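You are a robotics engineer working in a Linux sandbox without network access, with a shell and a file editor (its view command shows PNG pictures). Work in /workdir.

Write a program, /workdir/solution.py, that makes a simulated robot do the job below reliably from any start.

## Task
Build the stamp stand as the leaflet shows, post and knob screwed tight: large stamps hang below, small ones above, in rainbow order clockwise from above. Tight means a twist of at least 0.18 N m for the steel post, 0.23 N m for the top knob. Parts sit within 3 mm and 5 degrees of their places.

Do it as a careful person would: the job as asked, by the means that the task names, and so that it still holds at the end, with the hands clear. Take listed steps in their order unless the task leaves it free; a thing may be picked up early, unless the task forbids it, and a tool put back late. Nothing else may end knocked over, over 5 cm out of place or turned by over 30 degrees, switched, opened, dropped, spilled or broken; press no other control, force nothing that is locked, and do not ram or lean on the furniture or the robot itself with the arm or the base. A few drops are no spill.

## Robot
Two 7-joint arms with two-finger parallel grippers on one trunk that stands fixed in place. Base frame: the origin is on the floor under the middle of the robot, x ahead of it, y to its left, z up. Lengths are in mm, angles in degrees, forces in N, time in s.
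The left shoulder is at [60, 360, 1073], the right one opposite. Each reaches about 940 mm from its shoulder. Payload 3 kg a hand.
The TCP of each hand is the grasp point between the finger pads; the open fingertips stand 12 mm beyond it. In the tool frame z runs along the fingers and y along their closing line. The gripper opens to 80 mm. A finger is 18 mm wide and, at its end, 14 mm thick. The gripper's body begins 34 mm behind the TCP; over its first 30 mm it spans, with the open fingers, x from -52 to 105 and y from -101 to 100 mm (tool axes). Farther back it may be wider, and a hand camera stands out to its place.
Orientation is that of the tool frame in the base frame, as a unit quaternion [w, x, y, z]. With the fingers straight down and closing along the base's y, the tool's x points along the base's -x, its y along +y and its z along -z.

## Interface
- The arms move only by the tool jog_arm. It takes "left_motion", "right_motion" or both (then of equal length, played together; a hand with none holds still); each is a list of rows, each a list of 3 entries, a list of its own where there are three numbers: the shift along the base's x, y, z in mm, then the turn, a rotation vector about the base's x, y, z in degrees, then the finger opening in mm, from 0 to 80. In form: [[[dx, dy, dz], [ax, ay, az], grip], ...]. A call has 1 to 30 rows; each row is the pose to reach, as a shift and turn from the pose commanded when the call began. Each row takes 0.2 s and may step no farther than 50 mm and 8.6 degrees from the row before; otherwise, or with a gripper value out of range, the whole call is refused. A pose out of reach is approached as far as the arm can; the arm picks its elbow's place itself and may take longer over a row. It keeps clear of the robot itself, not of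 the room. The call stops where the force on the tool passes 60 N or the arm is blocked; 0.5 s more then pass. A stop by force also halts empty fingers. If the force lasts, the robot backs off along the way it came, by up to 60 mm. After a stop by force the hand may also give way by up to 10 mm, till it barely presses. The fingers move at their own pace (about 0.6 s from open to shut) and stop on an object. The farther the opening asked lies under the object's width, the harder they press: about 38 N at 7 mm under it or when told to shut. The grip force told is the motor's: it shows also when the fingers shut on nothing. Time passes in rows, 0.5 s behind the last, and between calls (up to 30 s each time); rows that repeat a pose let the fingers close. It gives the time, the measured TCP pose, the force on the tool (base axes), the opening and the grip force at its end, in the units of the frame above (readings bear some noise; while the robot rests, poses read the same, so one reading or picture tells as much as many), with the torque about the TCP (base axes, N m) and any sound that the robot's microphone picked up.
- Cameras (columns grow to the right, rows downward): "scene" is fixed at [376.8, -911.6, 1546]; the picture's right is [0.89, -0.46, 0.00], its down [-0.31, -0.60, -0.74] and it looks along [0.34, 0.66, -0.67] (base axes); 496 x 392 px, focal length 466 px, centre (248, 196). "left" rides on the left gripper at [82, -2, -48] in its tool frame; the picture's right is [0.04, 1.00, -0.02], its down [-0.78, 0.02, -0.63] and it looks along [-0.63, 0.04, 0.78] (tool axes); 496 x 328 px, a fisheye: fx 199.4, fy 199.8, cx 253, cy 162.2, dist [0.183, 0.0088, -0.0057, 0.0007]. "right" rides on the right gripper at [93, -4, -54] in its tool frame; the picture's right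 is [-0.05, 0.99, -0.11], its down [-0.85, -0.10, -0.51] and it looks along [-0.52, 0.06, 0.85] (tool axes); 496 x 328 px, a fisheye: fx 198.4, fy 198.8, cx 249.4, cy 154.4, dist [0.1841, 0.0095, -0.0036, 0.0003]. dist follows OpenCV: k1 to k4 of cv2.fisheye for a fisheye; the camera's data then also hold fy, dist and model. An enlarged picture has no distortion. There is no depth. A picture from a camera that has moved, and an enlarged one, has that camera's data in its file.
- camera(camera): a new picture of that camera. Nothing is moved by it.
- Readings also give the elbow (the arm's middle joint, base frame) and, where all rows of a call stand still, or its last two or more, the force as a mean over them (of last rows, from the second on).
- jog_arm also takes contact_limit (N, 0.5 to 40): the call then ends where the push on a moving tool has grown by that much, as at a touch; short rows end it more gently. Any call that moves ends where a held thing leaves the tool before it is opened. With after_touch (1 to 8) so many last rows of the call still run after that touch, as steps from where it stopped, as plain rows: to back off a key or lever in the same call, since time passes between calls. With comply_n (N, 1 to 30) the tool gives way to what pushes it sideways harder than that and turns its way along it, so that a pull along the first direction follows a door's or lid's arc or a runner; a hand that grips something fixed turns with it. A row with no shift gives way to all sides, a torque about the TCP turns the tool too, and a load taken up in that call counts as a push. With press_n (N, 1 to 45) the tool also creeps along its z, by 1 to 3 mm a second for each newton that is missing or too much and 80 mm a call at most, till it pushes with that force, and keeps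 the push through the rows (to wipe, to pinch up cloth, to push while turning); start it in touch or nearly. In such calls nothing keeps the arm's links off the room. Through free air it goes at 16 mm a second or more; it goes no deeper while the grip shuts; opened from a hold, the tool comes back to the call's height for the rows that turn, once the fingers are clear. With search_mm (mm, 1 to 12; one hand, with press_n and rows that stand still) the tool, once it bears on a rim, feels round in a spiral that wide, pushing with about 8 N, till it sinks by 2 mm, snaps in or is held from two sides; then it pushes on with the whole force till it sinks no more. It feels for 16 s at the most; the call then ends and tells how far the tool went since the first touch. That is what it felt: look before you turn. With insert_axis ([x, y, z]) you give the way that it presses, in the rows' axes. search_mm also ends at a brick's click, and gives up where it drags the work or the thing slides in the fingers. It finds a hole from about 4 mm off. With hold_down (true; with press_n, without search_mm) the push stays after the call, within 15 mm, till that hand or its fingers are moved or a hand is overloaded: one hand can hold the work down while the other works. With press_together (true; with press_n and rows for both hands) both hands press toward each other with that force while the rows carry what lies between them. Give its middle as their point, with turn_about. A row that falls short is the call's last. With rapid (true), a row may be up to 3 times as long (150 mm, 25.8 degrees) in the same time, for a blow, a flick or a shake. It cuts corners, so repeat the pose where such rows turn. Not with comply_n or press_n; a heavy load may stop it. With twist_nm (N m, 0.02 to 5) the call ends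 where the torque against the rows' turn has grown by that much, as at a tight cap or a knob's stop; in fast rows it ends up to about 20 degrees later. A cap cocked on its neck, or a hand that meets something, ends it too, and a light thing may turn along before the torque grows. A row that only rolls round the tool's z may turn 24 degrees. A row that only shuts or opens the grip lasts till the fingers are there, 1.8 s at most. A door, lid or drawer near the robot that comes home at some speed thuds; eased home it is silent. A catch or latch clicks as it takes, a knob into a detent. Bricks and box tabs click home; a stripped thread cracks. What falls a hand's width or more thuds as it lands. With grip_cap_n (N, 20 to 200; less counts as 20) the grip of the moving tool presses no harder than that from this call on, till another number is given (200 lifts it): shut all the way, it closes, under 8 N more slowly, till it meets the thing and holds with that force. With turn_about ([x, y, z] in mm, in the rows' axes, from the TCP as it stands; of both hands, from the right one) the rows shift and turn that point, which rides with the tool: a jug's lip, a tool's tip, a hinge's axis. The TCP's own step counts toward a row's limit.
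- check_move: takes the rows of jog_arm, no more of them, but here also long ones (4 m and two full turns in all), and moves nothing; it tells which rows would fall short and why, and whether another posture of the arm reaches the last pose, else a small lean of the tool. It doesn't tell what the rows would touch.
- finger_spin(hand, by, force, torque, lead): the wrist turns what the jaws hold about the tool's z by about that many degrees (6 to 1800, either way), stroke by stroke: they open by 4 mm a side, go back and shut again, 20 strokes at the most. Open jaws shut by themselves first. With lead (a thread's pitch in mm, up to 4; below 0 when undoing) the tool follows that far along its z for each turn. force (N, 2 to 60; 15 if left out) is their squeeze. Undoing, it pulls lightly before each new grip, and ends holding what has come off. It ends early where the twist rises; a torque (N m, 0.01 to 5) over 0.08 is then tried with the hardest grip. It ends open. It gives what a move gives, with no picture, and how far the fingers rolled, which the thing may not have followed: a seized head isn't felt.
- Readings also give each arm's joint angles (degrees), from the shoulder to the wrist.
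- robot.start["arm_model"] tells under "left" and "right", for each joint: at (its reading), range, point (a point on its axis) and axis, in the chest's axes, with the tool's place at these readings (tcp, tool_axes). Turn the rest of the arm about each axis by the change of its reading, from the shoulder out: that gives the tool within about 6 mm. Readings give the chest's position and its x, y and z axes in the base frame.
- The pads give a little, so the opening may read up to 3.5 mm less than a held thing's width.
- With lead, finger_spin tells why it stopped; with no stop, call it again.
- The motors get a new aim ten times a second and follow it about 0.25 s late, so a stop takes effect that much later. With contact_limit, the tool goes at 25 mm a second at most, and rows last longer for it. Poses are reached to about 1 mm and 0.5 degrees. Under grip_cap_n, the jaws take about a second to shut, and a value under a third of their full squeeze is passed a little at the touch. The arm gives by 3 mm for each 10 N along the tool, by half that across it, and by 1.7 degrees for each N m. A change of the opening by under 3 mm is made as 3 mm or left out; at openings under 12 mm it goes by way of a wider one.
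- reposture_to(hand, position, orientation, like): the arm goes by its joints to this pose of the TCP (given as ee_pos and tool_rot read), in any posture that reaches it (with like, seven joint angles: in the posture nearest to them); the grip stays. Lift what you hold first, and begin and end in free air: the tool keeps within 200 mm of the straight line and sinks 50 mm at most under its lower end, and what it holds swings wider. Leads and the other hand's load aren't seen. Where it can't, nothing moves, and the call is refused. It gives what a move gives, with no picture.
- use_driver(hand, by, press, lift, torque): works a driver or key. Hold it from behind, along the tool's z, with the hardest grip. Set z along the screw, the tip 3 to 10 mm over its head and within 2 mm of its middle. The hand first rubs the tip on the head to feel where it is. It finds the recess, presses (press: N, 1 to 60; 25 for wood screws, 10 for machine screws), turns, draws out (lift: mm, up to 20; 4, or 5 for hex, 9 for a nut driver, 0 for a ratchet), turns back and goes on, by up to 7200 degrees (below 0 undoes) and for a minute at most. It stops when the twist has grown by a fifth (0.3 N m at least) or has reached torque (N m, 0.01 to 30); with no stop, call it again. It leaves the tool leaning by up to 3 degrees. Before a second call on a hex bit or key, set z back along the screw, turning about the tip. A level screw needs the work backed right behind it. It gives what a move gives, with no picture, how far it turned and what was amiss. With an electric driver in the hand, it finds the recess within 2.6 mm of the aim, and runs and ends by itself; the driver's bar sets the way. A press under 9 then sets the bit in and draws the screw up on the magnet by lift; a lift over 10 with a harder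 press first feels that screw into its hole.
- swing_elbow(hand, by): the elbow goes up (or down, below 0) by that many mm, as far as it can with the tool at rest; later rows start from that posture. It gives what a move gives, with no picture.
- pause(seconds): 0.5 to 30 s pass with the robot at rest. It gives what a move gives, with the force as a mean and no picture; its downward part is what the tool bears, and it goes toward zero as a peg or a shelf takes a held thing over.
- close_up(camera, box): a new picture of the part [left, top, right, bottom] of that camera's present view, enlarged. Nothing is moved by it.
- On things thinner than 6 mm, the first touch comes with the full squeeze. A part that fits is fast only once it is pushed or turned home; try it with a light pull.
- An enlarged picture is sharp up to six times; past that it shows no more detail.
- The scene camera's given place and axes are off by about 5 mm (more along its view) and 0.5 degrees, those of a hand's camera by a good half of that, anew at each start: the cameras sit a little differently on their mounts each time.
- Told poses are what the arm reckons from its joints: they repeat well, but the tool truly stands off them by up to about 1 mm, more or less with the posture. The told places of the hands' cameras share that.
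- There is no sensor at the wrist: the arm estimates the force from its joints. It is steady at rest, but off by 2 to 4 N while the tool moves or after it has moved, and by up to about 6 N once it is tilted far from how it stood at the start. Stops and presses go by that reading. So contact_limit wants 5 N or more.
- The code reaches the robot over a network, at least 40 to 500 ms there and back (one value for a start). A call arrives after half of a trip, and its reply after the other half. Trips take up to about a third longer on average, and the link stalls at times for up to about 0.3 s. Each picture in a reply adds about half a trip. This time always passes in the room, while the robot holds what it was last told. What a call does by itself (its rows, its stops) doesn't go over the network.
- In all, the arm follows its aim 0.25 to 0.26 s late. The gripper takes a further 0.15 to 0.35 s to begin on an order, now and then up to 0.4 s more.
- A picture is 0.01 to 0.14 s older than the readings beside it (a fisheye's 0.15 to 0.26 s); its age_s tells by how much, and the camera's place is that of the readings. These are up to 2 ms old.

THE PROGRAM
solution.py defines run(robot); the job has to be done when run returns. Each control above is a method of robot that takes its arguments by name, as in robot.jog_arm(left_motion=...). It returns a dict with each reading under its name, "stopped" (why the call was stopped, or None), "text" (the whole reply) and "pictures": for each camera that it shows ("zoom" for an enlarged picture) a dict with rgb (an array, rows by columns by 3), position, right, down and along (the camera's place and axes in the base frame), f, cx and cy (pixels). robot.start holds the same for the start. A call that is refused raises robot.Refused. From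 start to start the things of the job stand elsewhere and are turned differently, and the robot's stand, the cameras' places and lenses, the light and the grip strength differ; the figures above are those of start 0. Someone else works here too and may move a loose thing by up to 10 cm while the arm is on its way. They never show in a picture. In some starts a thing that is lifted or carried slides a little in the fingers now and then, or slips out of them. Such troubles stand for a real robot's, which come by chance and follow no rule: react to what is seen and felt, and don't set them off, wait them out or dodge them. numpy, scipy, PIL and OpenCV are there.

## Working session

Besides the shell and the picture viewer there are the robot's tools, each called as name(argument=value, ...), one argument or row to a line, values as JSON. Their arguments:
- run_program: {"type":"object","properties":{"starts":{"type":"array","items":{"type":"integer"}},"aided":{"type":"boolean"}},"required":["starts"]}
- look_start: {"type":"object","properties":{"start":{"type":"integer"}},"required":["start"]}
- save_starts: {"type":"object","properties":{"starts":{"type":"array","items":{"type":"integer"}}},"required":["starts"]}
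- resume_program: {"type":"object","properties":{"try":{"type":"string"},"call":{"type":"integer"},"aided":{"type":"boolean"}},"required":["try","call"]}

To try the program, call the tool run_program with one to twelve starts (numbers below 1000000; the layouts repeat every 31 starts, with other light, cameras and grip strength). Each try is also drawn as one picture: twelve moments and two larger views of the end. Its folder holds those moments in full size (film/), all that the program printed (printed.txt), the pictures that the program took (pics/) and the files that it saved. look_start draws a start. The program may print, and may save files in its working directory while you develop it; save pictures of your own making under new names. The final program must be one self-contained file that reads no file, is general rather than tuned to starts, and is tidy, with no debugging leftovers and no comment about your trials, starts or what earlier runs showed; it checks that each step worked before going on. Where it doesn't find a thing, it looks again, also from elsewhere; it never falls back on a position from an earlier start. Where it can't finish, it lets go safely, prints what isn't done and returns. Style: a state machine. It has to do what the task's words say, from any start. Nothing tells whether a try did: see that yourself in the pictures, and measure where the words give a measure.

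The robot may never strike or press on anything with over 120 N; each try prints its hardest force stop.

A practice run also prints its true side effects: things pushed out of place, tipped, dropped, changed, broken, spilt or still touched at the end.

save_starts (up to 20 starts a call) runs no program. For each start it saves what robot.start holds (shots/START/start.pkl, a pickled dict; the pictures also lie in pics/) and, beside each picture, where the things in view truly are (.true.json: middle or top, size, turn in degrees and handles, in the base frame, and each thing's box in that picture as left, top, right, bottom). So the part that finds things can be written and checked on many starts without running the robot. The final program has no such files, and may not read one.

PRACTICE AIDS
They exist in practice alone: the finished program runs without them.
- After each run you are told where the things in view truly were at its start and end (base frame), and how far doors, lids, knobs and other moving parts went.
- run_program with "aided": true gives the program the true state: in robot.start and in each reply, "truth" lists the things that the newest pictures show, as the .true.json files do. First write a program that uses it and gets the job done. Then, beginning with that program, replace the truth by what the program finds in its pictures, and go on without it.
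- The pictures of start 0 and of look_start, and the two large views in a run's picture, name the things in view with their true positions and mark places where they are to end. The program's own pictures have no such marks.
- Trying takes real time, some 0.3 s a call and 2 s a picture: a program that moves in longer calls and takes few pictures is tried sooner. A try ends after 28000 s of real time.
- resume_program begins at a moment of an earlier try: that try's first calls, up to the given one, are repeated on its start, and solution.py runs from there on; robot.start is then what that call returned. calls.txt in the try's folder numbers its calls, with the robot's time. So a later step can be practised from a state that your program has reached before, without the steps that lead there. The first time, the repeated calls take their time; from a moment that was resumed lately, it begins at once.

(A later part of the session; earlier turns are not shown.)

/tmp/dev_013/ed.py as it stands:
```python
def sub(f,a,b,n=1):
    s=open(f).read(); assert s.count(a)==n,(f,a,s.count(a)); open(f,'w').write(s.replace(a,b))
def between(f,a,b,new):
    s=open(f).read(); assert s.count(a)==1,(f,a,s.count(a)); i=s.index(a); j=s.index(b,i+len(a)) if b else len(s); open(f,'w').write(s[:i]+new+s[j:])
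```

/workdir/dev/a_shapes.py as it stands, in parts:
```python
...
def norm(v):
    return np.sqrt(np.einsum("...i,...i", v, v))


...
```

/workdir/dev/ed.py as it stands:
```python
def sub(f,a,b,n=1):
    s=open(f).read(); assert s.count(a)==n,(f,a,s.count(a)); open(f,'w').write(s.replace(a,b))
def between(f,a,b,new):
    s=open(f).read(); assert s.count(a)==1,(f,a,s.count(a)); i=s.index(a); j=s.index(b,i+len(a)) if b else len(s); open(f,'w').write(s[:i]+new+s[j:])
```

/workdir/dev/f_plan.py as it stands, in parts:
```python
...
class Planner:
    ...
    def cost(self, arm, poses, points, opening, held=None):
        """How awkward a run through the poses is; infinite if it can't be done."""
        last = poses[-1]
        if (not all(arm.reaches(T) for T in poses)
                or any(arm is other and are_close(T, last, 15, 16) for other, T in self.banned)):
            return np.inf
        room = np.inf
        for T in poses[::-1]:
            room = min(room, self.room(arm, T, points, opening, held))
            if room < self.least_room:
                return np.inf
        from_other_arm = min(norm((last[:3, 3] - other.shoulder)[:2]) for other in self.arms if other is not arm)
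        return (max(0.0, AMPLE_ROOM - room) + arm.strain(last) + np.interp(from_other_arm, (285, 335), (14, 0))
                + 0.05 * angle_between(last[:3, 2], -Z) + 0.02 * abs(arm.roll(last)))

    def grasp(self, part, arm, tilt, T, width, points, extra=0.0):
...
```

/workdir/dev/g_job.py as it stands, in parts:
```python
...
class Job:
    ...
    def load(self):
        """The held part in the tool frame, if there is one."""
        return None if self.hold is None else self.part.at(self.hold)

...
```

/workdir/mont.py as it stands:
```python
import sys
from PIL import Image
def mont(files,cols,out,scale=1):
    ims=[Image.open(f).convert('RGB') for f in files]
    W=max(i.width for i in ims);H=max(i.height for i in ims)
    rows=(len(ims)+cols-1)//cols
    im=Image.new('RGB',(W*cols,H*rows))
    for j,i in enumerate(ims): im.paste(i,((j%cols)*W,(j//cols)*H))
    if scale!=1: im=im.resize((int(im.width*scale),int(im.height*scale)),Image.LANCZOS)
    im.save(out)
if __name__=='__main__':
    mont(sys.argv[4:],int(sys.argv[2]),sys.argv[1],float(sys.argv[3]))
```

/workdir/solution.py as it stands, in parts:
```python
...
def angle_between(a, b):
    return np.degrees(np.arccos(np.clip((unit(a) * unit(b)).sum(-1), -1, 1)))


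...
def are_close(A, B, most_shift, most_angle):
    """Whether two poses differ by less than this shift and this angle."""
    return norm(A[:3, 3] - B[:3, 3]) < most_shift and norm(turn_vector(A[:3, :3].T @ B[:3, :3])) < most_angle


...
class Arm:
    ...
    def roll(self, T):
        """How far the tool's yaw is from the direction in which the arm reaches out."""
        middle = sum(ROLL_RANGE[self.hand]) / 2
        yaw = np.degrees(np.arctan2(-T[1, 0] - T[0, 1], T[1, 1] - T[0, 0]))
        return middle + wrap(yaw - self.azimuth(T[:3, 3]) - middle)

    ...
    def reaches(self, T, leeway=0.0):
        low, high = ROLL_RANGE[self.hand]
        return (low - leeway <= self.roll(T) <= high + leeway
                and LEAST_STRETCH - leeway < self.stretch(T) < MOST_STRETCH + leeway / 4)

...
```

```bash
cd /workdir; ls runs | head -30 | tr '\n' ' '; echo; for r in runs/00[1-4]_*; do echo $r $(ls $r | tr '\n' ' ') $(ls $r/pics 2>/dev/null | grep -c zoom.png); done; ls *.png 2>/dev/null; L=$(ls runs/001_*/pics/*zoom.png runs/002_*/pics/*zoom.png 2>/dev/null | head -24); python3 mont.py /tmp/m.png 6 0.45 $L; echo $L | sed 's/runs\///g; s/pics\///g; s/_zoom.png//g'
```

```text
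002_start5 003_start1 003_start2 003_start4 003_start5 004_start4 005_start1 006_start1 007_start1 008_start1 009_start0 009_start1 009_start10 009_start11 009_start14 009_start6 009_start7 009_start8 010_start1 010_start12 010_start13 010_start14 010_start15 010_start2 010_start3 010_start4 010_start5 010_start7 010_start9 011_start12 
runs/002_start5 calls.txt film film.png leaf.png leaf00.png leaf01.png leaf02.png leaf10.png leaf11.png leaf12.png leaf20.png leaf21.png leaf22.png pics printed.txt solution.py 10
runs/003_start1 calls.txt film film.png pics printed.txt solution.py z_large_red_stamp.png z_large_slotted_disc.png z_small_blue_stamp.png z_small_slotted_disc.png z_stamp_stand_foot.png z_steel_post.png zooms.pkl 6
runs/003_start2 calls.txt film film.png pics printed.txt solution.py z_large_red_stamp.png z_large_slotted_disc.png z_small_blue_stamp.png z_small_slotted_disc.png z_stamp_stand_foot.png z_steel_post.png zooms.pkl 6
runs/003_start4 calls.txt film film.png pics printed.txt solution.py z_large_red_stamp.png z_large_slotted_disc.png z_small_blue_stamp.png z_small_slotted_disc.png z_stamp_stand_foot.png z_steel_post.png zooms.pkl 6
runs/003_start5 calls.txt film film.png pics printed.txt solution.py z_large_red_stamp.png z_large_slotted_disc.png z_small_blue_stamp.png z_small_slotted_disc.png z_stamp_stand_foot.png z_steel_post.png zooms.pkl 6
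runs/004_start4 calls.txt film film.png h0.png h1.png h2.png k0.png k1.png k2.png log.txt pics pics.pkl printed.txt r0.png r1.png r2.png r3.png r4.png r5.png solution.py 11
lay_a.png
002_start5/001 002_start5/002 002_start5/003 002_start5/004 002_start5/005 002_start5/006 002_start5/007 002_start5/008 002_start5/009 002_start5/010
```

View /tmp/m.png

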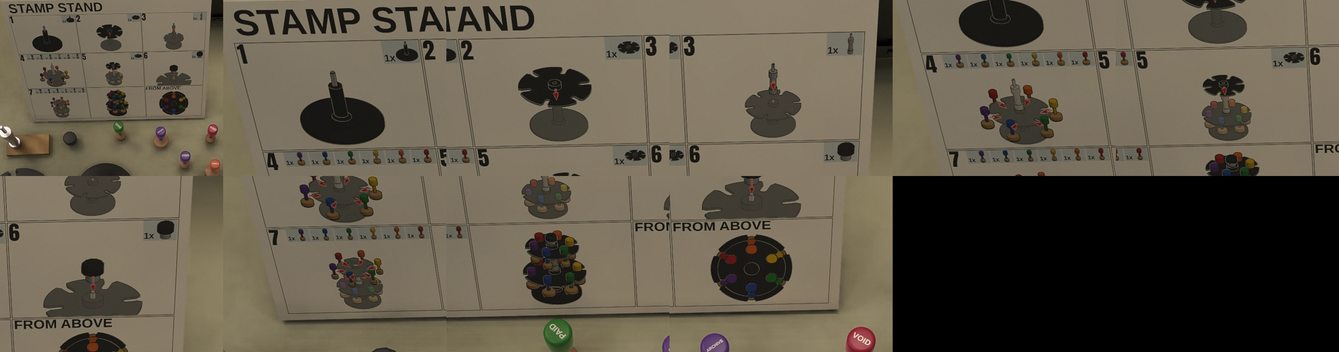

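```bash
cd /workdir; cat > /tmp/a.py <<'E'
import cv2,json,numpy as np
from scipy import optimize
im=cv2.imread('runs/002_start5/pics/010_zoom.png'); c=json.load(open('runs/002_start5/pics/010_zoom.json')); print({k:v for k,v in c.items()})
R=np.array([c['right'],c['down'],c['along']]).T; f=c['f']
g=cv2.cvtColor(im,cv2.COLOR_BGR2GRAY).astype(np.float32)
m=(g<55).astype('uint8'); n,l,st,ce=cv2.connectedComponentsWithStats(cv2.morphologyEx(m,cv2.MORPH_CLOSE,np.ones((5,5)))); k=l[205,150]
pts=cv2.convexHull(np.argwhere(l==k)[:,::-1].astype(np.int32))[:,0]+0.5
def axes(yaw):
    a=np.radians(yaw); x=np.array([np.cos(a),np.sin(a),0]); y=np.array([-np.sin(a),np.cos(a),0]); up=x*0.5+np.array([0,0,0.866]); return -y,up,np.cross(-y,up)
def flat(p,yaw):
    u,v,n=axes(yaw); r=np.c_[(p-[c['cx'],c['cy']])/f,np.ones(len(p))]@R.T; r=r/abs(r@n)[:,None]; return np.c_[r@u,r@v]
def circ(q):
    s=np.linalg.lstsq(np.c_[2*q,np.ones(len(q))],(q**2).sum(1),rcond=None)[0]; r=np.sqrt(s[2]+s[:2]@s[:2]); return s[:2],r,np.std(np.linalg.norm(q-s[:2],axis=1))/r*84
yaw=min(np.arange(-40,40,0.5),key=lambda y:circ(flat(pts,y))[2]); ctr,r,e=circ(flat(pts,yaw)); print(yaw,e)
u,v,n=axes(yaw); K=5; xs=(np.arange(950)-475)/K*r/84
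P=(ctr[0]+xs[None,:,None])*u+(ctr[1]-xs[:,None,None])*v+n*np.sign(R[:,2]@n); L=P@R; px=(L[...,:2]/L[...,2:]*f+[c['cx']-.5,c['cy']-.5]).astype('float32')
o=np.clip(cv2.remap(im,px,None,cv2.INTER_CUBIC)*2.0,0,255).astype('uint8'); cv2.imwrite('/tmp/flat.png',o)
for rr in (84,70,48.4-11.15,48.4+11.15,62.4+11.15):
    for a in np.radians(np.arange(0,360,1.5)): cv2.circle(o,(int(475+K*rr*np.cos(a)),int(475+K*rr*np.sin(a))),1,(255,255,0),-1)
cv2.imwrite('/tmp/m.png',o)
E
python3 /tmp/a.py
```

```text
{'position': [405.8, -237.7, 1867.9], 'right': [0.1377, -0.9905, 0.0], 'down': [-0.9589, -0.1333, -0.2504], 'along': [0.248, 0.0345, -0.9681], 'f': 2953.2, 'cx': 145.2, 'cy': 746.4, 'age_s': 0.031}
10.0 0.30097625810050443
```

View /tmp/m.png

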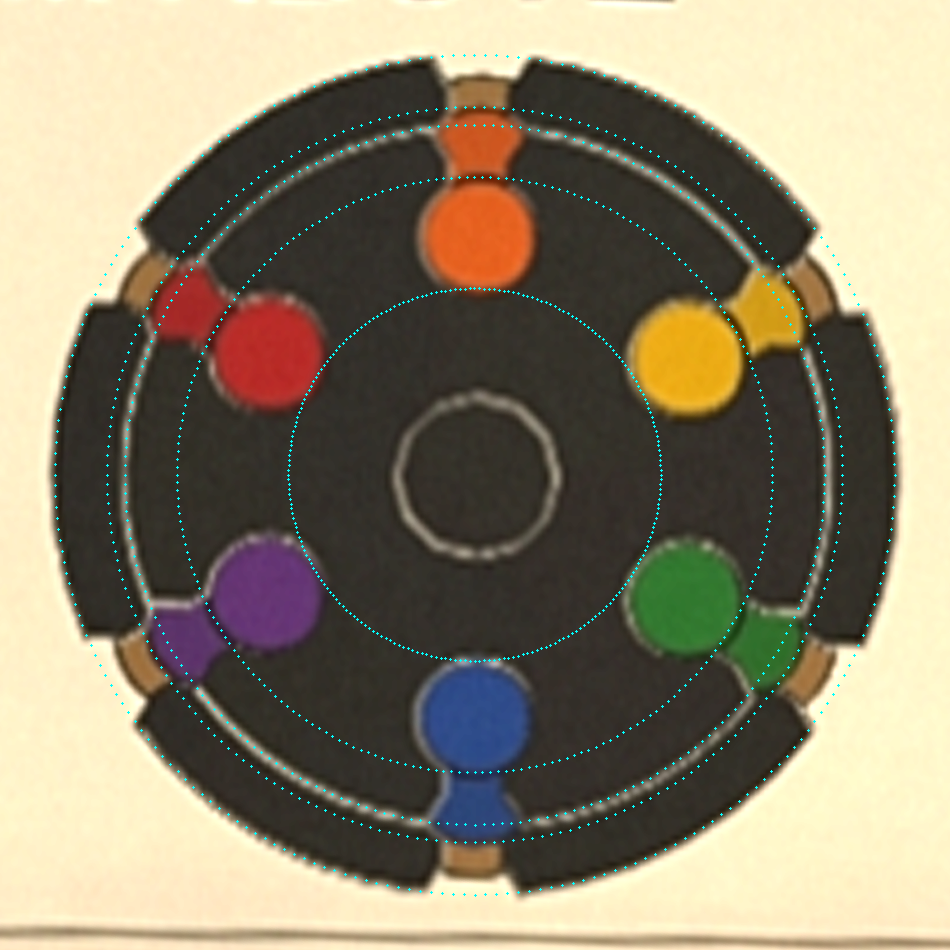

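```bash
cd /workdir; awk '{printf "%s", ($4=="jog_arm"?"j":$4=="check_move"?"c":$4=="pause"?"":$4=="close_up"?"P":"R"); if ($1%50==0) printf " [%d %ds]\n",$1,$2}' runs/047_start151/calls.txt; echo; awk '{printf "%s", ($4=="jog_arm"?"j":$4=="check_move"?"c":$4=="pause"?"":$4=="close_up"?"P":"R"); if ($1%50==0) printf " [%d %ds]\n",$1,$2}' runs/045_start120/calls.txt | grep R; grep -h CHECK runs/043_start27/log.txt runs/043_start58/log.txt runs/044_start89/log.txt | cut -c1-260 | head -5
```

```text
jPjPjPjPcjcjPcjPcjPcjPcjPcjPcjPcjcjPcj [50 58s]
PcjPcjPcjPcjPcjPcjjPjPjPjPcjcjPcjPjPj [100 137s]
jjcjPjjjjjPcjcjPcjPjPjjjPcjPjjjjjPcjPjPj [150 208s]
jjcjPjjjjjjjjjjjjjjjjjjjjjjjjjjjjjjjjjjjjjjjjcjcj [200 352s]
PcjPjPjjjcjPjjjjjPcjPjPjjjcjPjjjjjPcjPj [250 432s]
PjjjcjjPjjjjjPcjjPjPjjjcjPjjjjjPcjcjPjPjjj [300 515s]
jjjjjjjjcjRcjPcjccjRcPccjRcPccjRcPccjRcPcjcj [350 576s]
PjPjjjcjPjjjjjPcjccjRcPccjRcPccjRcPccjRcPcc [400 622s]
jRcPccjRcPccjRcPccjRcPccjRcPccjRcPcjcjPjPj [450 657s]
jjcjPjjjjjPcjPjPjjjcjPjjjjjPcjPcjPcjPcjP [500 730s]
cjPjPjjjPcjPjjjjjPcjPjPjjjcjPjjjjjPcjPj [550 801s]
PjjjcjPjjjjjPcjPjPjjjcjPcjPcjPjjjjjPcjPj [600 865s]
PjjjcjPjjjjjjjcjcjPjPjjjjjjjjjjjjjjjjjjjjjjjjjj [650 976s]
jjjjjjjjjjjjjjjjjjjjcjcjPcjPjPjjjcjPjjjjjPcj [700 1093s]
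PjPjjjcjPjjjjjPcjPjPjjjcjPjjjjjPcjPjPjjjc [750 1166s]
jjPjjjjjPcjcjPjPjjjjjjjjjjjjcjjRcjPcjPjPjjj [800 1264s]
cjPjjjjjPcjPjPjjjcjPjjjjjPcjPcjPcjPcjPj [850 1337s]
PjjjjjjPcj
jjjjcjcjPcjPjPjjjcjPjjjjjPcjccjRcPcjcjPjPj [250 408s]
jjcjPjjjjjPcjPjPjjjcjPjjjjjPcjccjRcPccjRcP [300 470s]
ccjRcPccjRcPccjRcPccjRcPccjRcPccjRcPccjRcPc [350 501s]
jcjPjPjjjcjPjjjjjPcjccjRcPcjcjPjPjjjcjjPjj [400 569s]
jjjPcjcjPjPjjjjjjjjjjjjcjjRcjPcjccjRcPccjRcP [450 644s]
ccjRcPcjjPjPjjjcjPjjjjjPcjcjPcjPcjPcjPcj [500 720s]
 124   180 CHECK large disc left
 205   371 CHECK large purple stamp right
 226   403 CHECK large red stamp right
 229   404    CHECK right hand would fall short: row 12, 13 (row 12: joint 1 at its end (1 is at the shoulder); short by 20.0 mm and 1.0 degrees; another posture of the arm reaches the last pose) [-88.4, -76.6, 84.8, 138.2, 78.3, 109.0, 2.3]
 252   446 CHECK large blue stamp right
```

```bash
cd /workdir/dev; cat > /tmp/e.py <<'E'
from ed import sub
sub('f_plan.py','''        last = poses[-1]
        if (not all(arm.reaches(T) for T in poses)
                or any(arm is other and are_close(T, last, 15, 16) for other, T in self.banned)):
            return np.inf
''','''        last = poses[-1]
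        failed_here = [T for other, T in self.banned if other is arm and norm((T - last)[:3, 3]) < 40]
        if not all(arm.reaches(T) for T in poses) or any(are_close(T, last, 15, 16) for T in failed_here):
            return np.inf
''')
sub('f_plan.py','''                + 0.05 * angle_between(last[:3, 2], -Z) + 0.02 * abs(arm.roll(last)))
''','''                + 0.05 * angle_between(last[:3, 2], -Z) + 0.02 * abs(arm.roll(last)) + 6 * len(failed_here))
''')
E
PYTHONPATH=. python3 /tmp/e.py; ./fks 1000 16 0.04 | tail -12; ./mk final; python3 lint.py; awk 'length>120' ../solution.py | wc -l
```

```text
1001 12 (389,-248) ok 36s turn x3, DROP Sorange, !left hand lost its hold
1002 3 (410,-350) ok 34s turn x4, DROP Sblue x2, !right hand lost its hold x2, relay Sblue x2
1006 4 (410,-150) ok 28s DROP Lred, !left hand lost its hold, relay Lred, turn
1008 7 (509,-317) ok 32s turn, DROP Sblue, !left hand lost its hold, relay Sblue
1010 14 (509,-317) ok 33s DROP Lorange, !right hand lost its hold, turn
1011 2 (413,-242) ok 32s relay Sorange, DROP Lblue, !right hand lost its hold, turn x3, relay Lblue
ok: 16 of 16
unused def __str__
undefined set()
2582 lines; [(100, 246), (120, 0), (130, 0), (140, 0)]
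0
```

run_program(
  starts=[275,276,277,278,279,280,281,282,283,284,285,286],
)

```text
start 275: the program ran to its end; ended at 1282 s after 845 calls; force stops 0; side effects: none; picture: runs/049_start275/film.png
truly, at the start (base frame, mm): stamp stand foot middle [369.0, -248.0, 801.0], turned -155.0 degrees; large slotted disc middle [383.0, -41.0, 752.0], turned -7.0 degrees; large red stamp middle [399.0, -466.0, 781.0], turned -86.0 degrees; large orange stamp middle [266.0, -380.0, 781.0], turned 130.0 degrees; large yellow stamp middle [288.0, -616.0, 781.0], turned 57.0 degrees; large green stamp middle [338.0, -515.0, 781.0], turned 29.0 degrees; large blue stamp middle [399.0, -678.0, 781.0], turned 115.0 degrees; large purple stamp middle [234.0, -608.0, 781.0], turned -131.0 degrees; small slotted disc middle [441.0, -817.0, 752.0], turned 146.0 degrees; small red stamp middle [313.0, -443.0, 781.0], turned 98.0 degrees; small orange stamp middle [360.0, -392.0, 781.0], turned -110.0 degrees; small yellow stamp middle [257.0, -746.0, 781.0], turned 26.0 degrees; small green stamp middle [479.0, -394.0, 781.0], turned -178.0 degrees; small blue stamp middle [312.0, -382.0, 781.0], turned -60.0 degrees; small purple stamp middle [438.0, -416.0, 781.0], turned -157.0 degrees; steel post middle [526.0, -73.0, 813.0], turned -25.0 degrees
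truly, at the end (base frame, mm): stamp stand foot middle [369.0, -248.0, 801.0], turned 154.0 degrees; large slotted disc middle [369.0, -249.0, 837.0], turned -78.0 degrees; large red stamp middle [413.0, -296.0, 818.0], turned 167.0 degrees; large orange stamp middle [348.0, -310.0, 818.0], turned 34.0 degrees; large yellow stamp middle [304.0, -262.0, 818.0], turned -16.0 degrees; large green stamp middle [325.0, -201.0, 818.0], turned -114.0 degrees; large blue stamp middle [389.0, -187.0, 818.0], turned 164.0 degrees; large purple stamp middle [432.0, -234.0, 818.0], turned -130.0 degrees; small slotted disc middle [369.0, -249.0, 938.0], turned 41.0 degrees; small red stamp middle [402.0, -285.0, 920.0], turned 85.0 degrees; small orange stamp middle [353.0, -296.0, 920.0], turned -146.0 degrees; small yellow stamp middle [321.0, -258.0, 920.0], turned 98.0 degrees; small green stamp middle [335.0, -210.0, 920.0], turned 123.0 degrees; small blue stamp middle [385.0, -202.0, 920.0], turned 24.0 degrees; small purple stamp middle [418.0, -239.0, 920.0], turned -157.0 degrees; steel post middle [369.0, -248.0, 902.0], turned 92.0 degrees
Recovering: the left arm has no way to the large orange stamp.
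Recovering: the left arm has no way to the large orange stamp.
Recovering: the left arm has no way to the large orange stamp.
Recovering: the left arm has no way to the large orange stamp.
Recovering: the left arm has no way to the large orange stamp.
Recovering: the left arm has no way to the large orange stamp.
Recovering: the left arm has no way to the large orange stamp.
Recovering: the left arm has no way to the large orange stamp.
Recovering: the left arm has no way to the large orange stamp.
Recovering: the left arm has no way to the large orange stamp.
Recovering: the left arm has no way to the large orange stamp.
Recovering: the left arm has no way to the large orange stamp.
Recovering: the left arm has no way to the large orange stamp.
Recovering: the left arm has no way to the large orange stamp.
The stamp stand is built.

start 276: the program ran to its end; ended at 1203 s after 619 calls; force stops 0; side effects: none; picture: runs/049_start276/film.png
truly, at the start (base frame, mm): stamp stand foot middle [660.0, -167.0, 805.0], turned -108.0 degrees; large slotted disc middle [519.0, 46.0, 761.0], turned -83.0 degrees; large red stamp middle [544.0, -324.0, 787.0], turned -22.0 degrees; large orange stamp middle [506.0, -534.0, 787.0], turned -99.0 degrees; large yellow stamp middle [685.0, -354.0, 787.0], turned -91.0 degrees; large green stamp middle [612.0, -390.0, 787.0], turned -5.0 degrees; large blue stamp middle [905.0, -399.0, 787.0], turned 96.0 degrees; large purple stamp middle [780.0, -378.0, 787.0], turned 112.0 degrees; small slotted disc middle [639.0, -573.0, 761.0], turned -77.0 degrees; small red stamp middle [823.0, -495.0, 787.0], turned 16.0 degrees; small orange stamp middle [561.0, -242.0, 787.0], turned -104.0 degrees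; small yellow stamp middle [538.0, -183.0, 787.0], turned 164.0 degrees; small green stamp middle [543.0, -394.0, 787.0], turned -145.0 degrees; small blue stamp middle [599.0, -266.0, 787.0], turned -15.0 degrees; small purple stamp middle [492.0, -97.0, 787.0], turned -143.0 degrees; steel post middle [641.0, 125.0, 816.0], turned -133.0 degrees
truly, at the end (base frame, mm): stamp stand foot middle [662.0, -161.0, 805.0], turned 4.0 degrees; large slotted disc middle [661.0, -161.0, 837.0], turned -3.0 degrees; large red stamp middle [662.0, -104.0, 820.0], turned 114.0 degrees; large orange stamp middle [711.0, -134.0, 820.0], turned 86.0 degrees; large yellow stamp middle [710.0, -191.0, 820.0], turned 58.0 degrees; large green stamp middle [659.0, -219.0, 820.0], turned 132.0 degrees; large blue stamp middle [609.0, -187.0, 820.0], turned 63.0 degrees; large purple stamp middle [612.0, -130.0, 820.0], turned 91.0 degrees; small slotted disc middle [661.0, -160.0, 929.0], turned -63.0 degrees; small red stamp middle [664.0, -115.0, 912.0], turned 93.0 degrees; small orange stamp middle [702.0, -140.0, 912.0], turned -125.0 degrees; small yellow stamp middle [698.0, -184.0, 912.0], turned -49.0 degrees; small green stamp middle [660.0, -204.0, 912.0], turned -70.0 degrees; small blue stamp middle [622.0, -181.0, 912.0], turned -23.0 degrees; small purple stamp middle [624.0, -136.0, 912.0], turned 161.0 degrees; steel post middle [662.0, -161.0, 896.0], turned -81.0 degrees
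The stamp stand is built.

start 277: the program ran to its end; ended at 1194 s after 640 calls; force stops 0; side effects: none; picture: runs/049_start277/film.png
truly, at the start (base frame, mm): stamp stand foot middle [667.0, -30.0, 801.0], turned 11.0 degrees; large slotted disc middle [542.0, 146.0, 750.0], turned -64.0 degrees; large red stamp middle [634.0, -320.0, 780.0], turned 48.0 degrees; large orange stamp middle [526.0, -139.0, 780.0], turned 86.0 degrees; large yellow stamp middle [565.0, -316.0, 780.0], turned -74.0 degrees; large green stamp middle [647.0, -210.0, 780.0], turned -120.0 degrees; large blue stamp middle [779.0, -241.0, 780.0], turned -64.0 degrees; large purple stamp middle [775.0, -307.0, 780.0], turned -168.0 degrees; small slotted disc middle [635.0, -522.0, 750.0], turned -49.0 degrees; small red stamp middle [575.0, -258.0, 780.0], turned -153.0 degrees; small orange stamp middle [709.0, -215.0, 780.0], turned 29.0 degrees; small yellow stamp middle [714.0, -318.0, 780.0], turned -127.0 degrees; small green stamp middle [883.0, -281.0, 780.0], turned 71.0 degrees; small blue stamp middle [580.0, -137.0, 780.0], turned 107.0 degrees; small purple stamp middle [812.0, -363.0, 780.0], turned 58.0 degrees; steel post middle [687.0, 192.0, 814.0], turned -87.0 degrees
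truly, at the end (base frame, mm): stamp stand foot middle [667.0, -33.0, 801.0], turned 12.0 degrees; large slotted disc middle [667.0, -33.0, 839.0], turned -79.0 degrees; large red stamp middle [733.0, -19.0, 819.0], turned -85.0 degrees; large orange stamp middle [710.0, -84.0, 819.0], turned 156.0 degrees; large yellow stamp middle [645.0, -96.0, 819.0], turned -73.0 degrees; large green stamp middle [602.0, -46.0, 819.0], turned -96.0 degrees; large blue stamp middle [623.0, 18.0, 819.0], turned -101.0 degrees; large purple stamp middle [689.0, 30.0, 819.0], turned 168.0 degrees; small slotted disc middle [667.0, -32.0, 944.0], turned 161.0 degrees; small red stamp middle [718.0, -22.0, 925.0], turned 37.0 degrees; small orange stamp middle [701.0, -71.0, 925.0], turned -45.0 degrees; small yellow stamp middle [650.0, -81.0, 925.0], turned 100.0 degrees; small green stamp middle [617.0, -43.0, 925.0], turned 45.0 degrees; small blue stamp middle [634.0, 7.0, 925.0], turned 46.0 degrees; small purple stamp middle [685.0, 17.0, 925.0], turned -39.0 degrees; steel post middle [667.0, -33.0, 906.0], turned 91.0 degrees
The stamp stand is built.

start 278: the program ran to its end; ended at 1006 s after 585 calls; force stops 0; side effects: none; picture: runs/049_start278/film.png
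truly, at the start (base frame, mm): stamp stand foot middle [584.0, -247.0, 797.0], turned 62.0 degrees; large slotted disc middle [546.0, -43.0, 752.0], turned -79.0 degrees; large red stamp middle [530.0, -376.0, 779.0], turned -97.0 degrees; large orange stamp middle [623.0, -682.0, 779.0], turned -69.0 degrees; large yellow stamp middle [539.0, -540.0, 779.0], turned -86.0 degrees; large green stamp middle [474.0, -234.0, 779.0], turned -41.0 degrees; large blue stamp middle [472.0, -470.0, 779.0], turned -12.0 degrees; large purple stamp middle [617.0, -569.0, 779.0], turned 148.0 degrees; small slotted disc middle [443.0, -684.0, 752.0], turned -54.0 degrees; small red stamp middle [600.0, -471.0, 779.0], turned -105.0 degrees; small orange stamp middle [428.0, -194.0, 779.0], turned 81.0 degrees; small yellow stamp middle [630.0, -615.0, 779.0], turned 161.0 degrees; small green stamp middle [439.0, -149.0, 779.0], turned 17.0 degrees; small blue stamp middle [415.0, -547.0, 779.0], turned -127.0 degrees; small purple stamp middle [403.0, -398.0, 779.0], turned 89.0 degrees; steel post middle [684.0, -15.0, 809.0], turned 25.0 degrees
truly, at the end (base frame, mm): stamp stand foot middle [583.0, -244.0, 797.0], turned 55.0 degrees; large slotted disc middle [583.0, -244.0, 831.0], turned -116.0 degrees; large red stamp middle [636.0, -270.0, 813.0], turned -15.0 degrees; large orange stamp middle [588.0, -303.0, 813.0], turned 50.0 degrees; large yellow stamp middle [534.0, -277.0, 813.0], turned -39.0 degrees; large green stamp middle [529.0, -219.0, 813.0], turned -56.0 degrees; large blue stamp middle [579.0, -185.0, 813.0], turned 11.0 degrees; large purple stamp middle [632.0, -211.0, 813.0], turned 171.0 degrees; small slotted disc middle [583.0, -245.0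, 925.0], turned 4.0 degrees; small red stamp middle [625.0, -264.0, 908.0], turned 60.0 degrees; small orange stamp middle [586.0, -291.0, 908.0], turned 164.0 degrees; small yellow stamp middle [545.0, -269.0, 908.0], turned -140.0 degrees; small green stamp middle [542.0, -225.0, 908.0], turned 38.0 degrees; small blue stamp middle [581.0, -199.0, 908.0], turned -167.0 degrees; small purple stamp middle [621.0, -219.0, 908.0], turned 159.0 degrees; steel post middle [583.0, -244.0, 891.0], turned -130.0 degrees
The stamp stand is built.

start 279: the program ran to its end; ended at 1098 s after 597 calls; force stops 0; side effects: none; picture: runs/049_start279/film.png
truly, at the start (base frame, mm): stamp stand foot middle [663.0, -42.0, 806.0], turned -103.0 degrees; large slotted disc middle [552.0, 104.0, 761.0], turned -56.0 degrees; large red stamp middle [522.0, -48.0, 787.0], turned -106.0 degrees; large orange stamp middle [764.0, -323.0, 787.0], turned -53.0 degrees; large yellow stamp middle [678.0, -327.0, 787.0], turned 82.0 degrees; large green stamp middle [587.0, -311.0, 787.0], turned 92.0 degrees; large blue stamp middle [911.0, -285.0, 787.0], turned -138.0 degrees; large purple stamp middle [689.0, -191.0, 787.0], turned 121.0 degrees; small slotted disc middle [772.0, -550.0, 761.0], turned 142.0 degrees; small red stamp middle [721.0, -406.0, 787.0], turned 118.0 degrees; small orange stamp middle [696.0, -245.0, 787.0], turned 12.0 degrees; small yellow stamp middle [577.0, -195.0, 787.0], turned -62.0 degrees; small green stamp middle [633.0, -233.0, 787.0], turned -23.0 degrees; small blue stamp middle [598.0, -448.0, 787.0], turned 61.0 degrees; small purple stamp middle [676.0, -435.0, 787.0], turned -94.0 degrees; steel post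 middle [682.0, 143.0, 817.0], turned 39.0 degrees
truly, at the end (base frame, mm): stamp stand foot middle [667.0, -42.0, 806.0], turned 74.0 degrees; large slotted disc middle [666.0, -42.0, 839.0], turned 105.0 degrees; large red stamp middle [624.0, -1.0, 822.0], turned 161.0 degrees; large orange stamp middle [681.0, 16.0, 822.0], turned -169.0 degrees; large yellow stamp middle [723.0, -26.0, 822.0], turned -95.0 degrees; large green stamp middle [708.0, -82.0, 822.0], turned -133.0 degrees; large blue stamp middle [651.0, -99.0, 822.0], turned -51.0 degrees; large purple stamp middle [609.0, -57.0, 822.0], turned 89.0 degrees; small slotted disc middle [666.0, -41.0, 932.0], turned 165.0 degrees; small red stamp middle [634.0, -9.0, 915.0], turned 74.0 degrees; small orange stamp middle [679.0, 3.0, 915.0], turned 75.0 degrees; small yellow stamp middle [711.0, -30.0, 915.0], turned -106.0 degrees; small green stamp middle [699.0, -74.0, 915.0], turned 114.0 degrees; small blue stamp middle [655.0, -85.0, 915.0], turned 161.0 degrees; small purple stamp middle [622.0, -52.0, 915.0], turned -67.0 degrees; steel post middle [667.0, -42.0, 899.0], turned -65.0 degrees
The stamp stand is built.

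start 280: the program ran to its end; ended at 1026 s after 597 calls; force stops 0; side effects: none; picture: runs/049_start280/film.png
truly, at the start (base frame, mm): stamp stand foot middle [610.0, -168.0, 798.0], turned -122.0 degrees; large slotted disc middle [517.0, 55.0, 749.0], turned -77.0 degrees; large red stamp middle [480.0, -417.0, 778.0], turned 72.0 degrees; large orange stamp middle [771.0, -421.0, 778.0], turned -112.0 degrees; large yellow stamp middle [467.0, -234.0, 778.0], turned 45.0 degrees; large green stamp middle [787.0, -512.0, 778.0], turned 14.0 degrees; large blue stamp middle [669.0, -384.0, 778.0], turned -89.0 degrees; large purple stamp middle [602.0, -305.0, 778.0], turned -128.0 degrees; small slotted disc middle [535.0, -589.0, 749.0], turned -159.0 degrees; small red stamp middle [707.0, -571.0, 778.0], turned 144.0 degrees; small orange stamp middle [436.0, -68.0, 778.0], turned -120.0 degrees; small yellow stamp middle [618.0, -443.0, 778.0], turned 119.0 degrees; small green stamp middle [601.0, -389.0, 778.0], turned -156.0 degrees; small blue stamp middle [442.0, -350.0, 778.0], turned 109.0 degrees; small purple stamp middle [512.0, -299.0, 778.0], turned -160.0 degrees; steel post middle [658.0, 59.0, 810.0], turned -132.0 degrees
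truly, at the end (base frame, mm): stamp stand foot middle [608.0, -167.0, 798.0], turned -124.0 degrees; large slotted disc middle [608.0, -167.0, 834.0], turned -111.0 degrees; large red stamp middle [669.0, -190.0, 815.0], turned 110.0 degrees; large orange stamp middle [618.0, -230.0, 816.0], turned -73.0 degrees; large yellow stamp middle [557.0, -207.0, 816.0], turned 108.0 degrees; large green stamp middle [549.0, -145.0, 816.0], turned 53.0 degrees; large blue stamp middle [597.0, -104.0, 815.0], turned -134.0 degrees; large purple stamp middle [657.0, -126.0, 815.0], turned -88.0 degrees; small slotted disc middle [608.0, -167.0, 936.0], turned -111.0 degrees; small red stamp middle [653.0, -184.0, 917.0], turned -44.0 degrees; small orange stamp middle [615.0, -215.0, 917.0], turned -45.0 degrees; small yellow stamp middle [569.0, -198.0, 917.0], turned 171.0 degrees; small green stamp middle [562.0, -149.0, 917.0], turned 171.0 degrees; small blue stamp middle [600.0, -118.0, 917.0], turned 87.0 degrees; small purple stamp middle [646.0, -135.0, 917.0], turned -156.0 degrees; steel post middle [608.0, -167.0, 900.0], turned -125.0 degrees
The stamp stand is built.

start 281: the program ran to its end; ended at 1253 s after 789 calls; force stops 1, the hardest at 60 N; side effects: none; picture: runs/049_start281/film.png
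truly, at the start (base frame, mm): stamp stand foot middle [640.0, -47.0, 813.0], turned 119.0 degrees; large slotted disc middle [510.0, 141.0, 764.0], turned -85.0 degrees; large red stamp middle [589.0, -339.0, 793.0], turned 63.0 degrees; large orange stamp middle [626.0, -211.0, 793.0], turned -85.0 degrees; large yellow stamp middle [551.0, -218.0, 793.0], turned -2.0 degrees; large green stamp middle [661.0, -340.0, 793.0], turned 152.0 degrees; large blue stamp middle [763.0, -286.0, 793.0], turned -168.0 degrees; large purple stamp middle [873.0, -277.0, 793.0], turned -120.0 degrees; small slotted disc middle [767.0, -561.0, 764.0], turned 157.0 degrees; small red stamp middle [836.0, -359.0, 793.0], turned 1.0 degrees; small orange stamp middle [555.0, -279.0, 793.0], turned -148.0 degrees; small yellow stamp middle [486.0, -110.0, 793.0], turned -87.0 degrees; small green stamp middle [668.0, -182.0, 793.0], turned -7.0 degrees; small blue stamp middle [551.0, -154.0, 793.0], turned 174.0 degrees; small purple stamp middle [481.0, -27.0, 793.0], turned -89.0 degrees; steel post middle [644.0, 175.0, 825.0], turned 52.0 degrees
truly, at the end (base frame, mm): stamp stand foot middle [646.0, -48.0, 813.0], turned -147.0 degrees; large slotted disc middle [646.0, -49.0, 849.0], turned -7.0 degrees; large red stamp middle [653.0, 15.0, 830.0], turned -82.0 degrees; large orange stamp middle [705.0, -24.0, 830.0], turned 47.0 degrees; large yellow stamp middle [698.0, -87.0, 830.0], turned 105.0 degrees; large green stamp middle [638.0, -113.0, 830.0], turned -76.0 degrees; large blue stamp middle [586.0, -75.0, 830.0], turned -108.0 degrees; large purple stamp middle [593.0, -10.0, 830.0], turned -15.0 degrees; small slotted disc middle [647.0, -48.0, 951.0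], turned 173.0 degrees; small red stamp middle [652.0, 1.0, 933.0], turned -36.0 degrees; small orange stamp middle [694.0, -29.0, 933.0], turned -125.0 degrees; small yellow stamp middle [686.0, -78.0, 933.0], turned 19.0 degrees; small green stamp middle [640.0, -97.0, 933.0], turned 16.0 degrees; small blue stamp middle [601.0, -68.0, 933.0], turned 161.0 degrees; small purple stamp middle [606.0, -17.0, 933.0], turned -101.0 degrees; steel post middle [646.0, -48.0, 915.0], turned -112.0 degrees
Recovering: the right hand lost its hold.
Recovering: the right hand lost its hold.
The stamp stand is built.

start 282: the program ran to its end; ended at 1112 s after 599 calls; force stops 0; side effects: none; picture: runs/049_start282/film.png
truly, at the start (base frame, mm): stamp stand foot middle [625.0, -116.0, 811.0], turned 8.0 degrees; large slotted disc middle [497.0, 129.0, 761.0], turned -167.0 degrees; large red stamp middle [476.0, -95.0, 791.0], turned 75.0 degrees; large orange stamp middle [537.0, -535.0, 791.0], turned 11.0 degrees; large yellow stamp middle [673.0, -273.0, 791.0], turned -66.0 degrees; large green stamp middle [552.0, -325.0, 791.0], turned 21.0 degrees; large blue stamp middle [500.0, -171.0, 791.0], turned -85.0 degrees; large purple stamp middle [575.0, -242.0, 791.0], turned 147.0 degrees; small slotted disc middle [706.0, -588.0, 761.0], turned -60.0 degrees; small red stamp middle [710.0, -333.0, 791.0], turned 46.0 degrees; small orange stamp middle [638.0, -393.0, 791.0], turned -126.0 degrees; small yellow stamp middle [633.0, -339.0, 791.0], turned 63.0 degrees; small green stamp middle [762.0, -441.0, 791.0], turned 124.0 degrees; small blue stamp middle [520.0, -274.0, 791.0], turned 20.0 degrees; small purple stamp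 middle [546.0, -435.0, 791.0], turned -118.0 degrees; steel post middle [629.0, 145.0, 824.0], turned -91.0 degrees
truly, at the end (base frame, mm): stamp stand foot middle [627.0, -121.0, 811.0], turned -115.0 degrees; large slotted disc middle [626.0, -121.0, 848.0], turned 49.0 degrees; large red stamp middle [564.0, -144.0, 829.0], turned 22.0 degrees; large orange stamp middle [577.0, -79.0, 829.0], turned -4.0 degrees; large yellow stamp middle [637.0, -56.0, 829.0], turned 96.0 degrees; large green stamp middle [687.0, -98.0, 829.0], turned -90.0 degrees; large blue stamp middle [675.0, -163.0, 829.0], turned 67.0 degrees; large purple stamp middle [615.0, -185.0, 829.0], turned -170.0 degrees; small slotted disc middle [626.0, -120.0, 952.0], turned -11.0 degrees; small red stamp middle [578.0, -137.0, 933.0], turned 64.0 degrees; small orange stamp middle [588.0, -87.0, 933.0], turned -143.0 degrees; small yellow stamp middle [637.0, -70.0, 933.0], turned 141.0 degrees; small green stamp middle [675.0, -103.0, 933.0], turned 167.0 degrees; small blue stamp middle [664.0, -154.0, 933.0], turned 161.0 degrees; small purple stamp middle [617.0, -169.0, 933.0], turned -14.0 degrees; steel post middle [627.0, -121.0, 915.0], turned -4.0 degrees
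The stamp stand is built.

start 283: the program ran to its end; ended at 1064 s after 621 calls; force stops 0; side effects: none; picture: runs/049_start283/film.png
truly, at the start (base frame, mm): stamp stand foot middle [512.0, -200.0, 806.0], turned -96.0 degrees; large slotted disc middle [404.0, 33.0, 757.0], turned 33.0 degrees; large red stamp middle [436.0, -338.0, 786.0], turned -77.0 degrees; large orange stamp middle [664.0, -464.0, 786.0], turned -28.0 degrees; large yellow stamp middle [362.0, -155.0, 786.0], turned 179.0 degrees; large green stamp middle [376.0, -284.0, 786.0], turned -96.0 degrees; large blue stamp middle [619.0, -524.0, 786.0], turned -95.0 degrees; large purple stamp middle [388.0, -630.0, 786.0], turned -57.0 degrees; small slotted disc middle [553.0, -703.0, 757.0], turned -153.0 degrees; small red stamp middle [508.0, -338.0, 786.0], turned -80.0 degrees; small orange stamp middle [566.0, -84.0, 786.0], turned -3.0 degrees; small yellow stamp middle [389.0, -396.0, 786.0], turned -177.0 degrees; small green stamp middle [477.0, -415.0, 786.0], turned -156.0 degrees; small blue stamp middle [595.0, -308.0, 786.0], turned 137.0 degrees; small purple stamp middle [598.0, -432.0, 786.0], turned -161.0 degrees; steel post middle [566.0, 59.0, 819.0], turned -7.0 degrees
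truly, at the end (base frame, mm): stamp stand foot middle [510.0, -203.0, 806.0], turned 147.0 degrees; large slotted disc middle [510.0, -202.0, 843.0], turned -102.0 degrees; large red stamp middle [466.0, -251.0, 824.0], turned -102.0 degrees; large orange stamp middle [445.0, -188.0, 824.0], turned -90.0 degrees; large yellow stamp middle [490.0, -141.0, 824.0], turned 117.0 degrees; large green stamp middle [553.0, -155.0, 824.0], turned 155.0 degrees; large blue stamp middle [573.0, -217.0, 824.0], turned 121.0 degrees; large purple stamp middle [530.0, -265.0, 824.0], turned -140.0 degrees; small slotted disc middle [510.0, -203.0, 947.0], turned 138.0 degrees; small red stamp middle [475.0, -241.0, 928.0], turned -115.0 degrees; small orange stamp middle [460.0, -192.0, 928.0], turned 59.0 degrees; small yellow stamp middle [494.0, -154.0, 928.0], turned 136.0 degrees; small green stamp middle [543.0, -166.0, 928.0], turned 86.0 degrees; small blue stamp middle [560.0, -215.0, 928.0], turned 114.0 degrees; small purple stamp middle [525.0, -251.0, 928.0], turned 151.0 degrees; steel post middle [510.0, -203.0, 910.0], turned -110.0 degrees
The stamp stand is built.

start 284: the program ran to its end; ended at 1115 s after 638 calls; force stops 0; side effects: none; picture: runs/049_start284/film.png
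truly, at the start (base frame, mm): stamp stand foot middle [655.0, -62.0, 817.0], turned 91.0 degrees; large slotted disc middle [602.0, 134.0, 768.0], turned -5.0 degrees; large red stamp middle [664.0, -246.0, 797.0], turned -109.0 degrees; large orange stamp middle [737.0, -310.0, 797.0], turned -85.0 degrees; large yellow stamp middle [898.0, -355.0, 797.0], turned 3.0 degrees; large green stamp middle [838.0, -405.0, 797.0], turned 5.0 degrees; large blue stamp middle [655.0, -355.0, 797.0], turned 97.0 degrees; large purple stamp middle [800.0, -176.0, 797.0], turned -46.0 degrees; small slotted disc middle [780.0, -581.0, 768.0], turned -73.0 degrees; small red stamp middle [822.0, -296.0, 797.0], turned -114.0 degrees; small orange stamp middle [732.0, -434.0, 797.0], turned -175.0 degrees; small yellow stamp middle [677.0, -294.0, 797.0], turned -88.0 degrees; small green stamp middle [800.0, -77.0, 797.0], turned 54.0 degrees; small blue stamp middle [599.0, -237.0, 797.0], turned 132.0 degrees; small purple stamp middle [748.0, -241.0, 797.0], turned 101.0 degrees; steel post middle [743.0, 170.0, 829.0], turned 28.0 degrees
truly, at the end (base frame, mm): stamp stand foot middle [656.0, -60.0, 817.0], turned -33.0 degrees; large slotted disc middle [655.0, -61.0, 853.0], turned -151.0 degrees; large red stamp middle [622.0, -117.0, 835.0], turned -47.0 degrees; large orange stamp middle [591.0, -60.0, 835.0], turned -86.0 degrees; large yellow stamp middle [623.0, -4.0, 835.0], turned -68.0 degrees; large green stamp middle [688.0, -5.0, 835.0], turned -91.0 degrees; large blue stamp middle [719.0, -61.0, 835.0], turned -71.0 degrees; large purple stamp middle [688.0, -117.0, 835.0], turned -47.0 degrees; small slotted disc middle [655.0, -60.0, 956.0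], turned -31.0 degrees; small red stamp middle [629.0, -104.0, 937.0], turned -44.0 degrees; small orange stamp middle [605.0, -59.0, 937.0], turned -164.0 degrees; small yellow stamp middle [631.0, -16.0, 937.0], turned 7.0 degrees; small green stamp middle [681.0, -16.0, 937.0], turned -126.0 degrees; small blue stamp middle [706.0, -61.0, 937.0], turned -86.0 degrees; small purple stamp middle [680.0, -105.0, 937.0], turned -176.0 degrees; steel post middle [656.0, -60.0, 919.0], turned -73.0 degrees
The stamp stand is built.

start 285: the program ran to its end; ended at 1013 s after 632 calls; force stops 0; side effects: none; picture: runs/049_start285/film.png
truly, at the start (base frame, mm): stamp stand foot middle [710.0, -58.0, 804.0], turned -93.0 degrees; large slotted disc middle [597.0, 144.0, 757.0], turned -89.0 degrees; large red stamp middle [761.0, -241.0, 785.0], turned -68.0 degrees; large orange stamp middle [938.0, -293.0, 785.0], turned -135.0 degrees; large yellow stamp middle [693.0, -217.0, 785.0], turned -59.0 degrees; large green stamp middle [706.0, -274.0, 785.0], turned 173.0 degrees; large blue stamp middle [824.0, -243.0, 785.0], turned -82.0 degrees; large purple stamp middle [683.0, -376.0, 785.0], turned 130.0 degrees; small slotted disc middle [707.0, -531.0, 757.0], turned 35.0 degrees; small red stamp middle [873.0, -330.0, 785.0], turned -101.0 degrees; small orange stamp middle [609.0, -22.0, 785.0], turned -159.0 degrees; small yellow stamp middle [774.0, -361.0, 785.0], turned 64.0 degrees; small green stamp middle [734.0, 92.0, 785.0], turned 51.0 degrees; small blue stamp middle [582.0, -212.0, 785.0], turned 115.0 degrees; small purple stamp middle [580.0, -101.0, 785.0], turned 39.0 degrees; steel post middle [736.0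, 208.0, 816.0], turned 91.0 degrees
truly, at the end (base frame, mm): stamp stand foot middle [714.0, -62.0, 804.0], turned 128.0 degrees; large slotted disc middle [713.0, -62.0, 839.0], turned 112.0 degrees; large red stamp middle [656.0, -85.0, 821.0], turned -105.0 degrees; large orange stamp middle [665.0, -23.0, 821.0], turned -172.0 degrees; large yellow stamp middle [722.0, -1.0, 821.0], turned 108.0 degrees; large green stamp middle [772.0, -38.0, 821.0], turned 76.0 degrees; large blue stamp middle [761.0, -100.0, 821.0], turned 133.0 degrees; large purple stamp middle [704.0, -124.0, 821.0], turned -171.0 degrees; small slotted disc middle [714.0, -62.0, 937.0], turned 52.0 degrees; small red stamp middle [670.0, -80.0, 919.0], turned -78.0 degrees; small orange stamp middle [675.0, -32.0, 919.0], turned -161.0 degrees; small yellow stamp middle [721.0, -16.0, 919.0], turned -33.0 degrees; small green stamp middle [759.0, -44.0, 919.0], turned 2.0 degrees; small blue stamp middle [753.0, -93.0, 919.0], turned -114.0 degrees; small purple stamp middle [707.0, -111.0, 919.0], turned 84.0 degrees; steel post middle [714.0, -62.0, 902.0], turned 140.0 degrees
The stamp stand is built.

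start 286: the program ran to its end; ended at 1361 s after 849 calls; force stops 0; side effects: none; picture: runs/049_start286/film.png
truly, at the start (base frame, mm): stamp stand foot middle [678.0, -68.0, 811.0], turned -56.0 degrees; large slotted disc middle [519.0, 126.0, 766.0], turned -54.0 degrees; large red stamp middle [504.0, -208.0, 793.0], turned 7.0 degrees; large orange stamp middle [932.0, -243.0, 793.0], turned -122.0 degrees; large yellow stamp middle [684.0, -188.0, 793.0], turned -58.0 degrees; large green stamp middle [579.0, -341.0, 793.0], turned -55.0 degrees; large blue stamp middle [647.0, -325.0, 793.0], turned -138.0 degrees; large purple stamp middle [785.0, -251.0, 793.0], turned -81.0 degrees; small slotted disc middle [701.0, -445.0, 766.0], turned 22.0 degrees; small red stamp middle [755.0, -180.0, 793.0], turned 154.0 degrees; small orange stamp middle [537.0, -2.0, 793.0], turned -60.0 degrees; small yellow stamp middle [620.0, -248.0, 793.0], turned -107.0 degrees; small green stamp middle [747.0, -305.0, 793.0], turned -110.0 degrees; small blue stamp middle [551.0, -177.0, 793.0], turned -128.0 degrees; small purple stamp middle [593.0, -204.0, 793.0], turned -70.0 degrees; steel post middle [661.0, 190.0, 822.0], turned 136.0 degrees
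truly, at the end (base frame, mm): stamp stand foot middle [698.0, -69.0, 811.0], turned 74.0 degrees; large slotted disc middle [698.0, -69.0, 844.0], turned 42.0 degrees; large red stamp middle [657.0, -26.0, 827.0], turned -108.0 degrees; large orange stamp middle [714.0, -13.0, 827.0], turned 119.0 degrees; large yellow stamp middle [754.0, -56.0, 827.0], turned 39.0 degrees; large green stamp middle [737.0, -111.0, 827.0], turned 80.0 degrees; large blue stamp middle [680.0, -126.0, 827.0], turned -3.0 degrees; large purple stamp middle [641.0, -81.0, 827.0], turned -67.0 degrees; small slotted disc middle [699.0, -68.0, 937.0], turned 43.0 degrees; small red stamp middle [669.0, -34.0, 920.0], turned 22.0 degrees; small orange stamp middle [713.0, -25.0, 920.0], turned -95.0 degrees; small yellow stamp middle [744.0, -58.0, 920.0], turned -71.0 degrees; small green stamp middle [730.0, -100.0, 920.0], turned 11.0 degrees; small blue stamp middle [685.0, -111.0, 920.0], turned -79.0 degrees; small purple stamp middle [655.0, -78.0, 920.0], turned -45.0 degrees; steel post middle [698.0, -69.0, 904.0], turned 67.0 degrees
Recovering: the left hand lost its hold.
Recovering: things have moved near the knob.
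The stamp stand is built.
```

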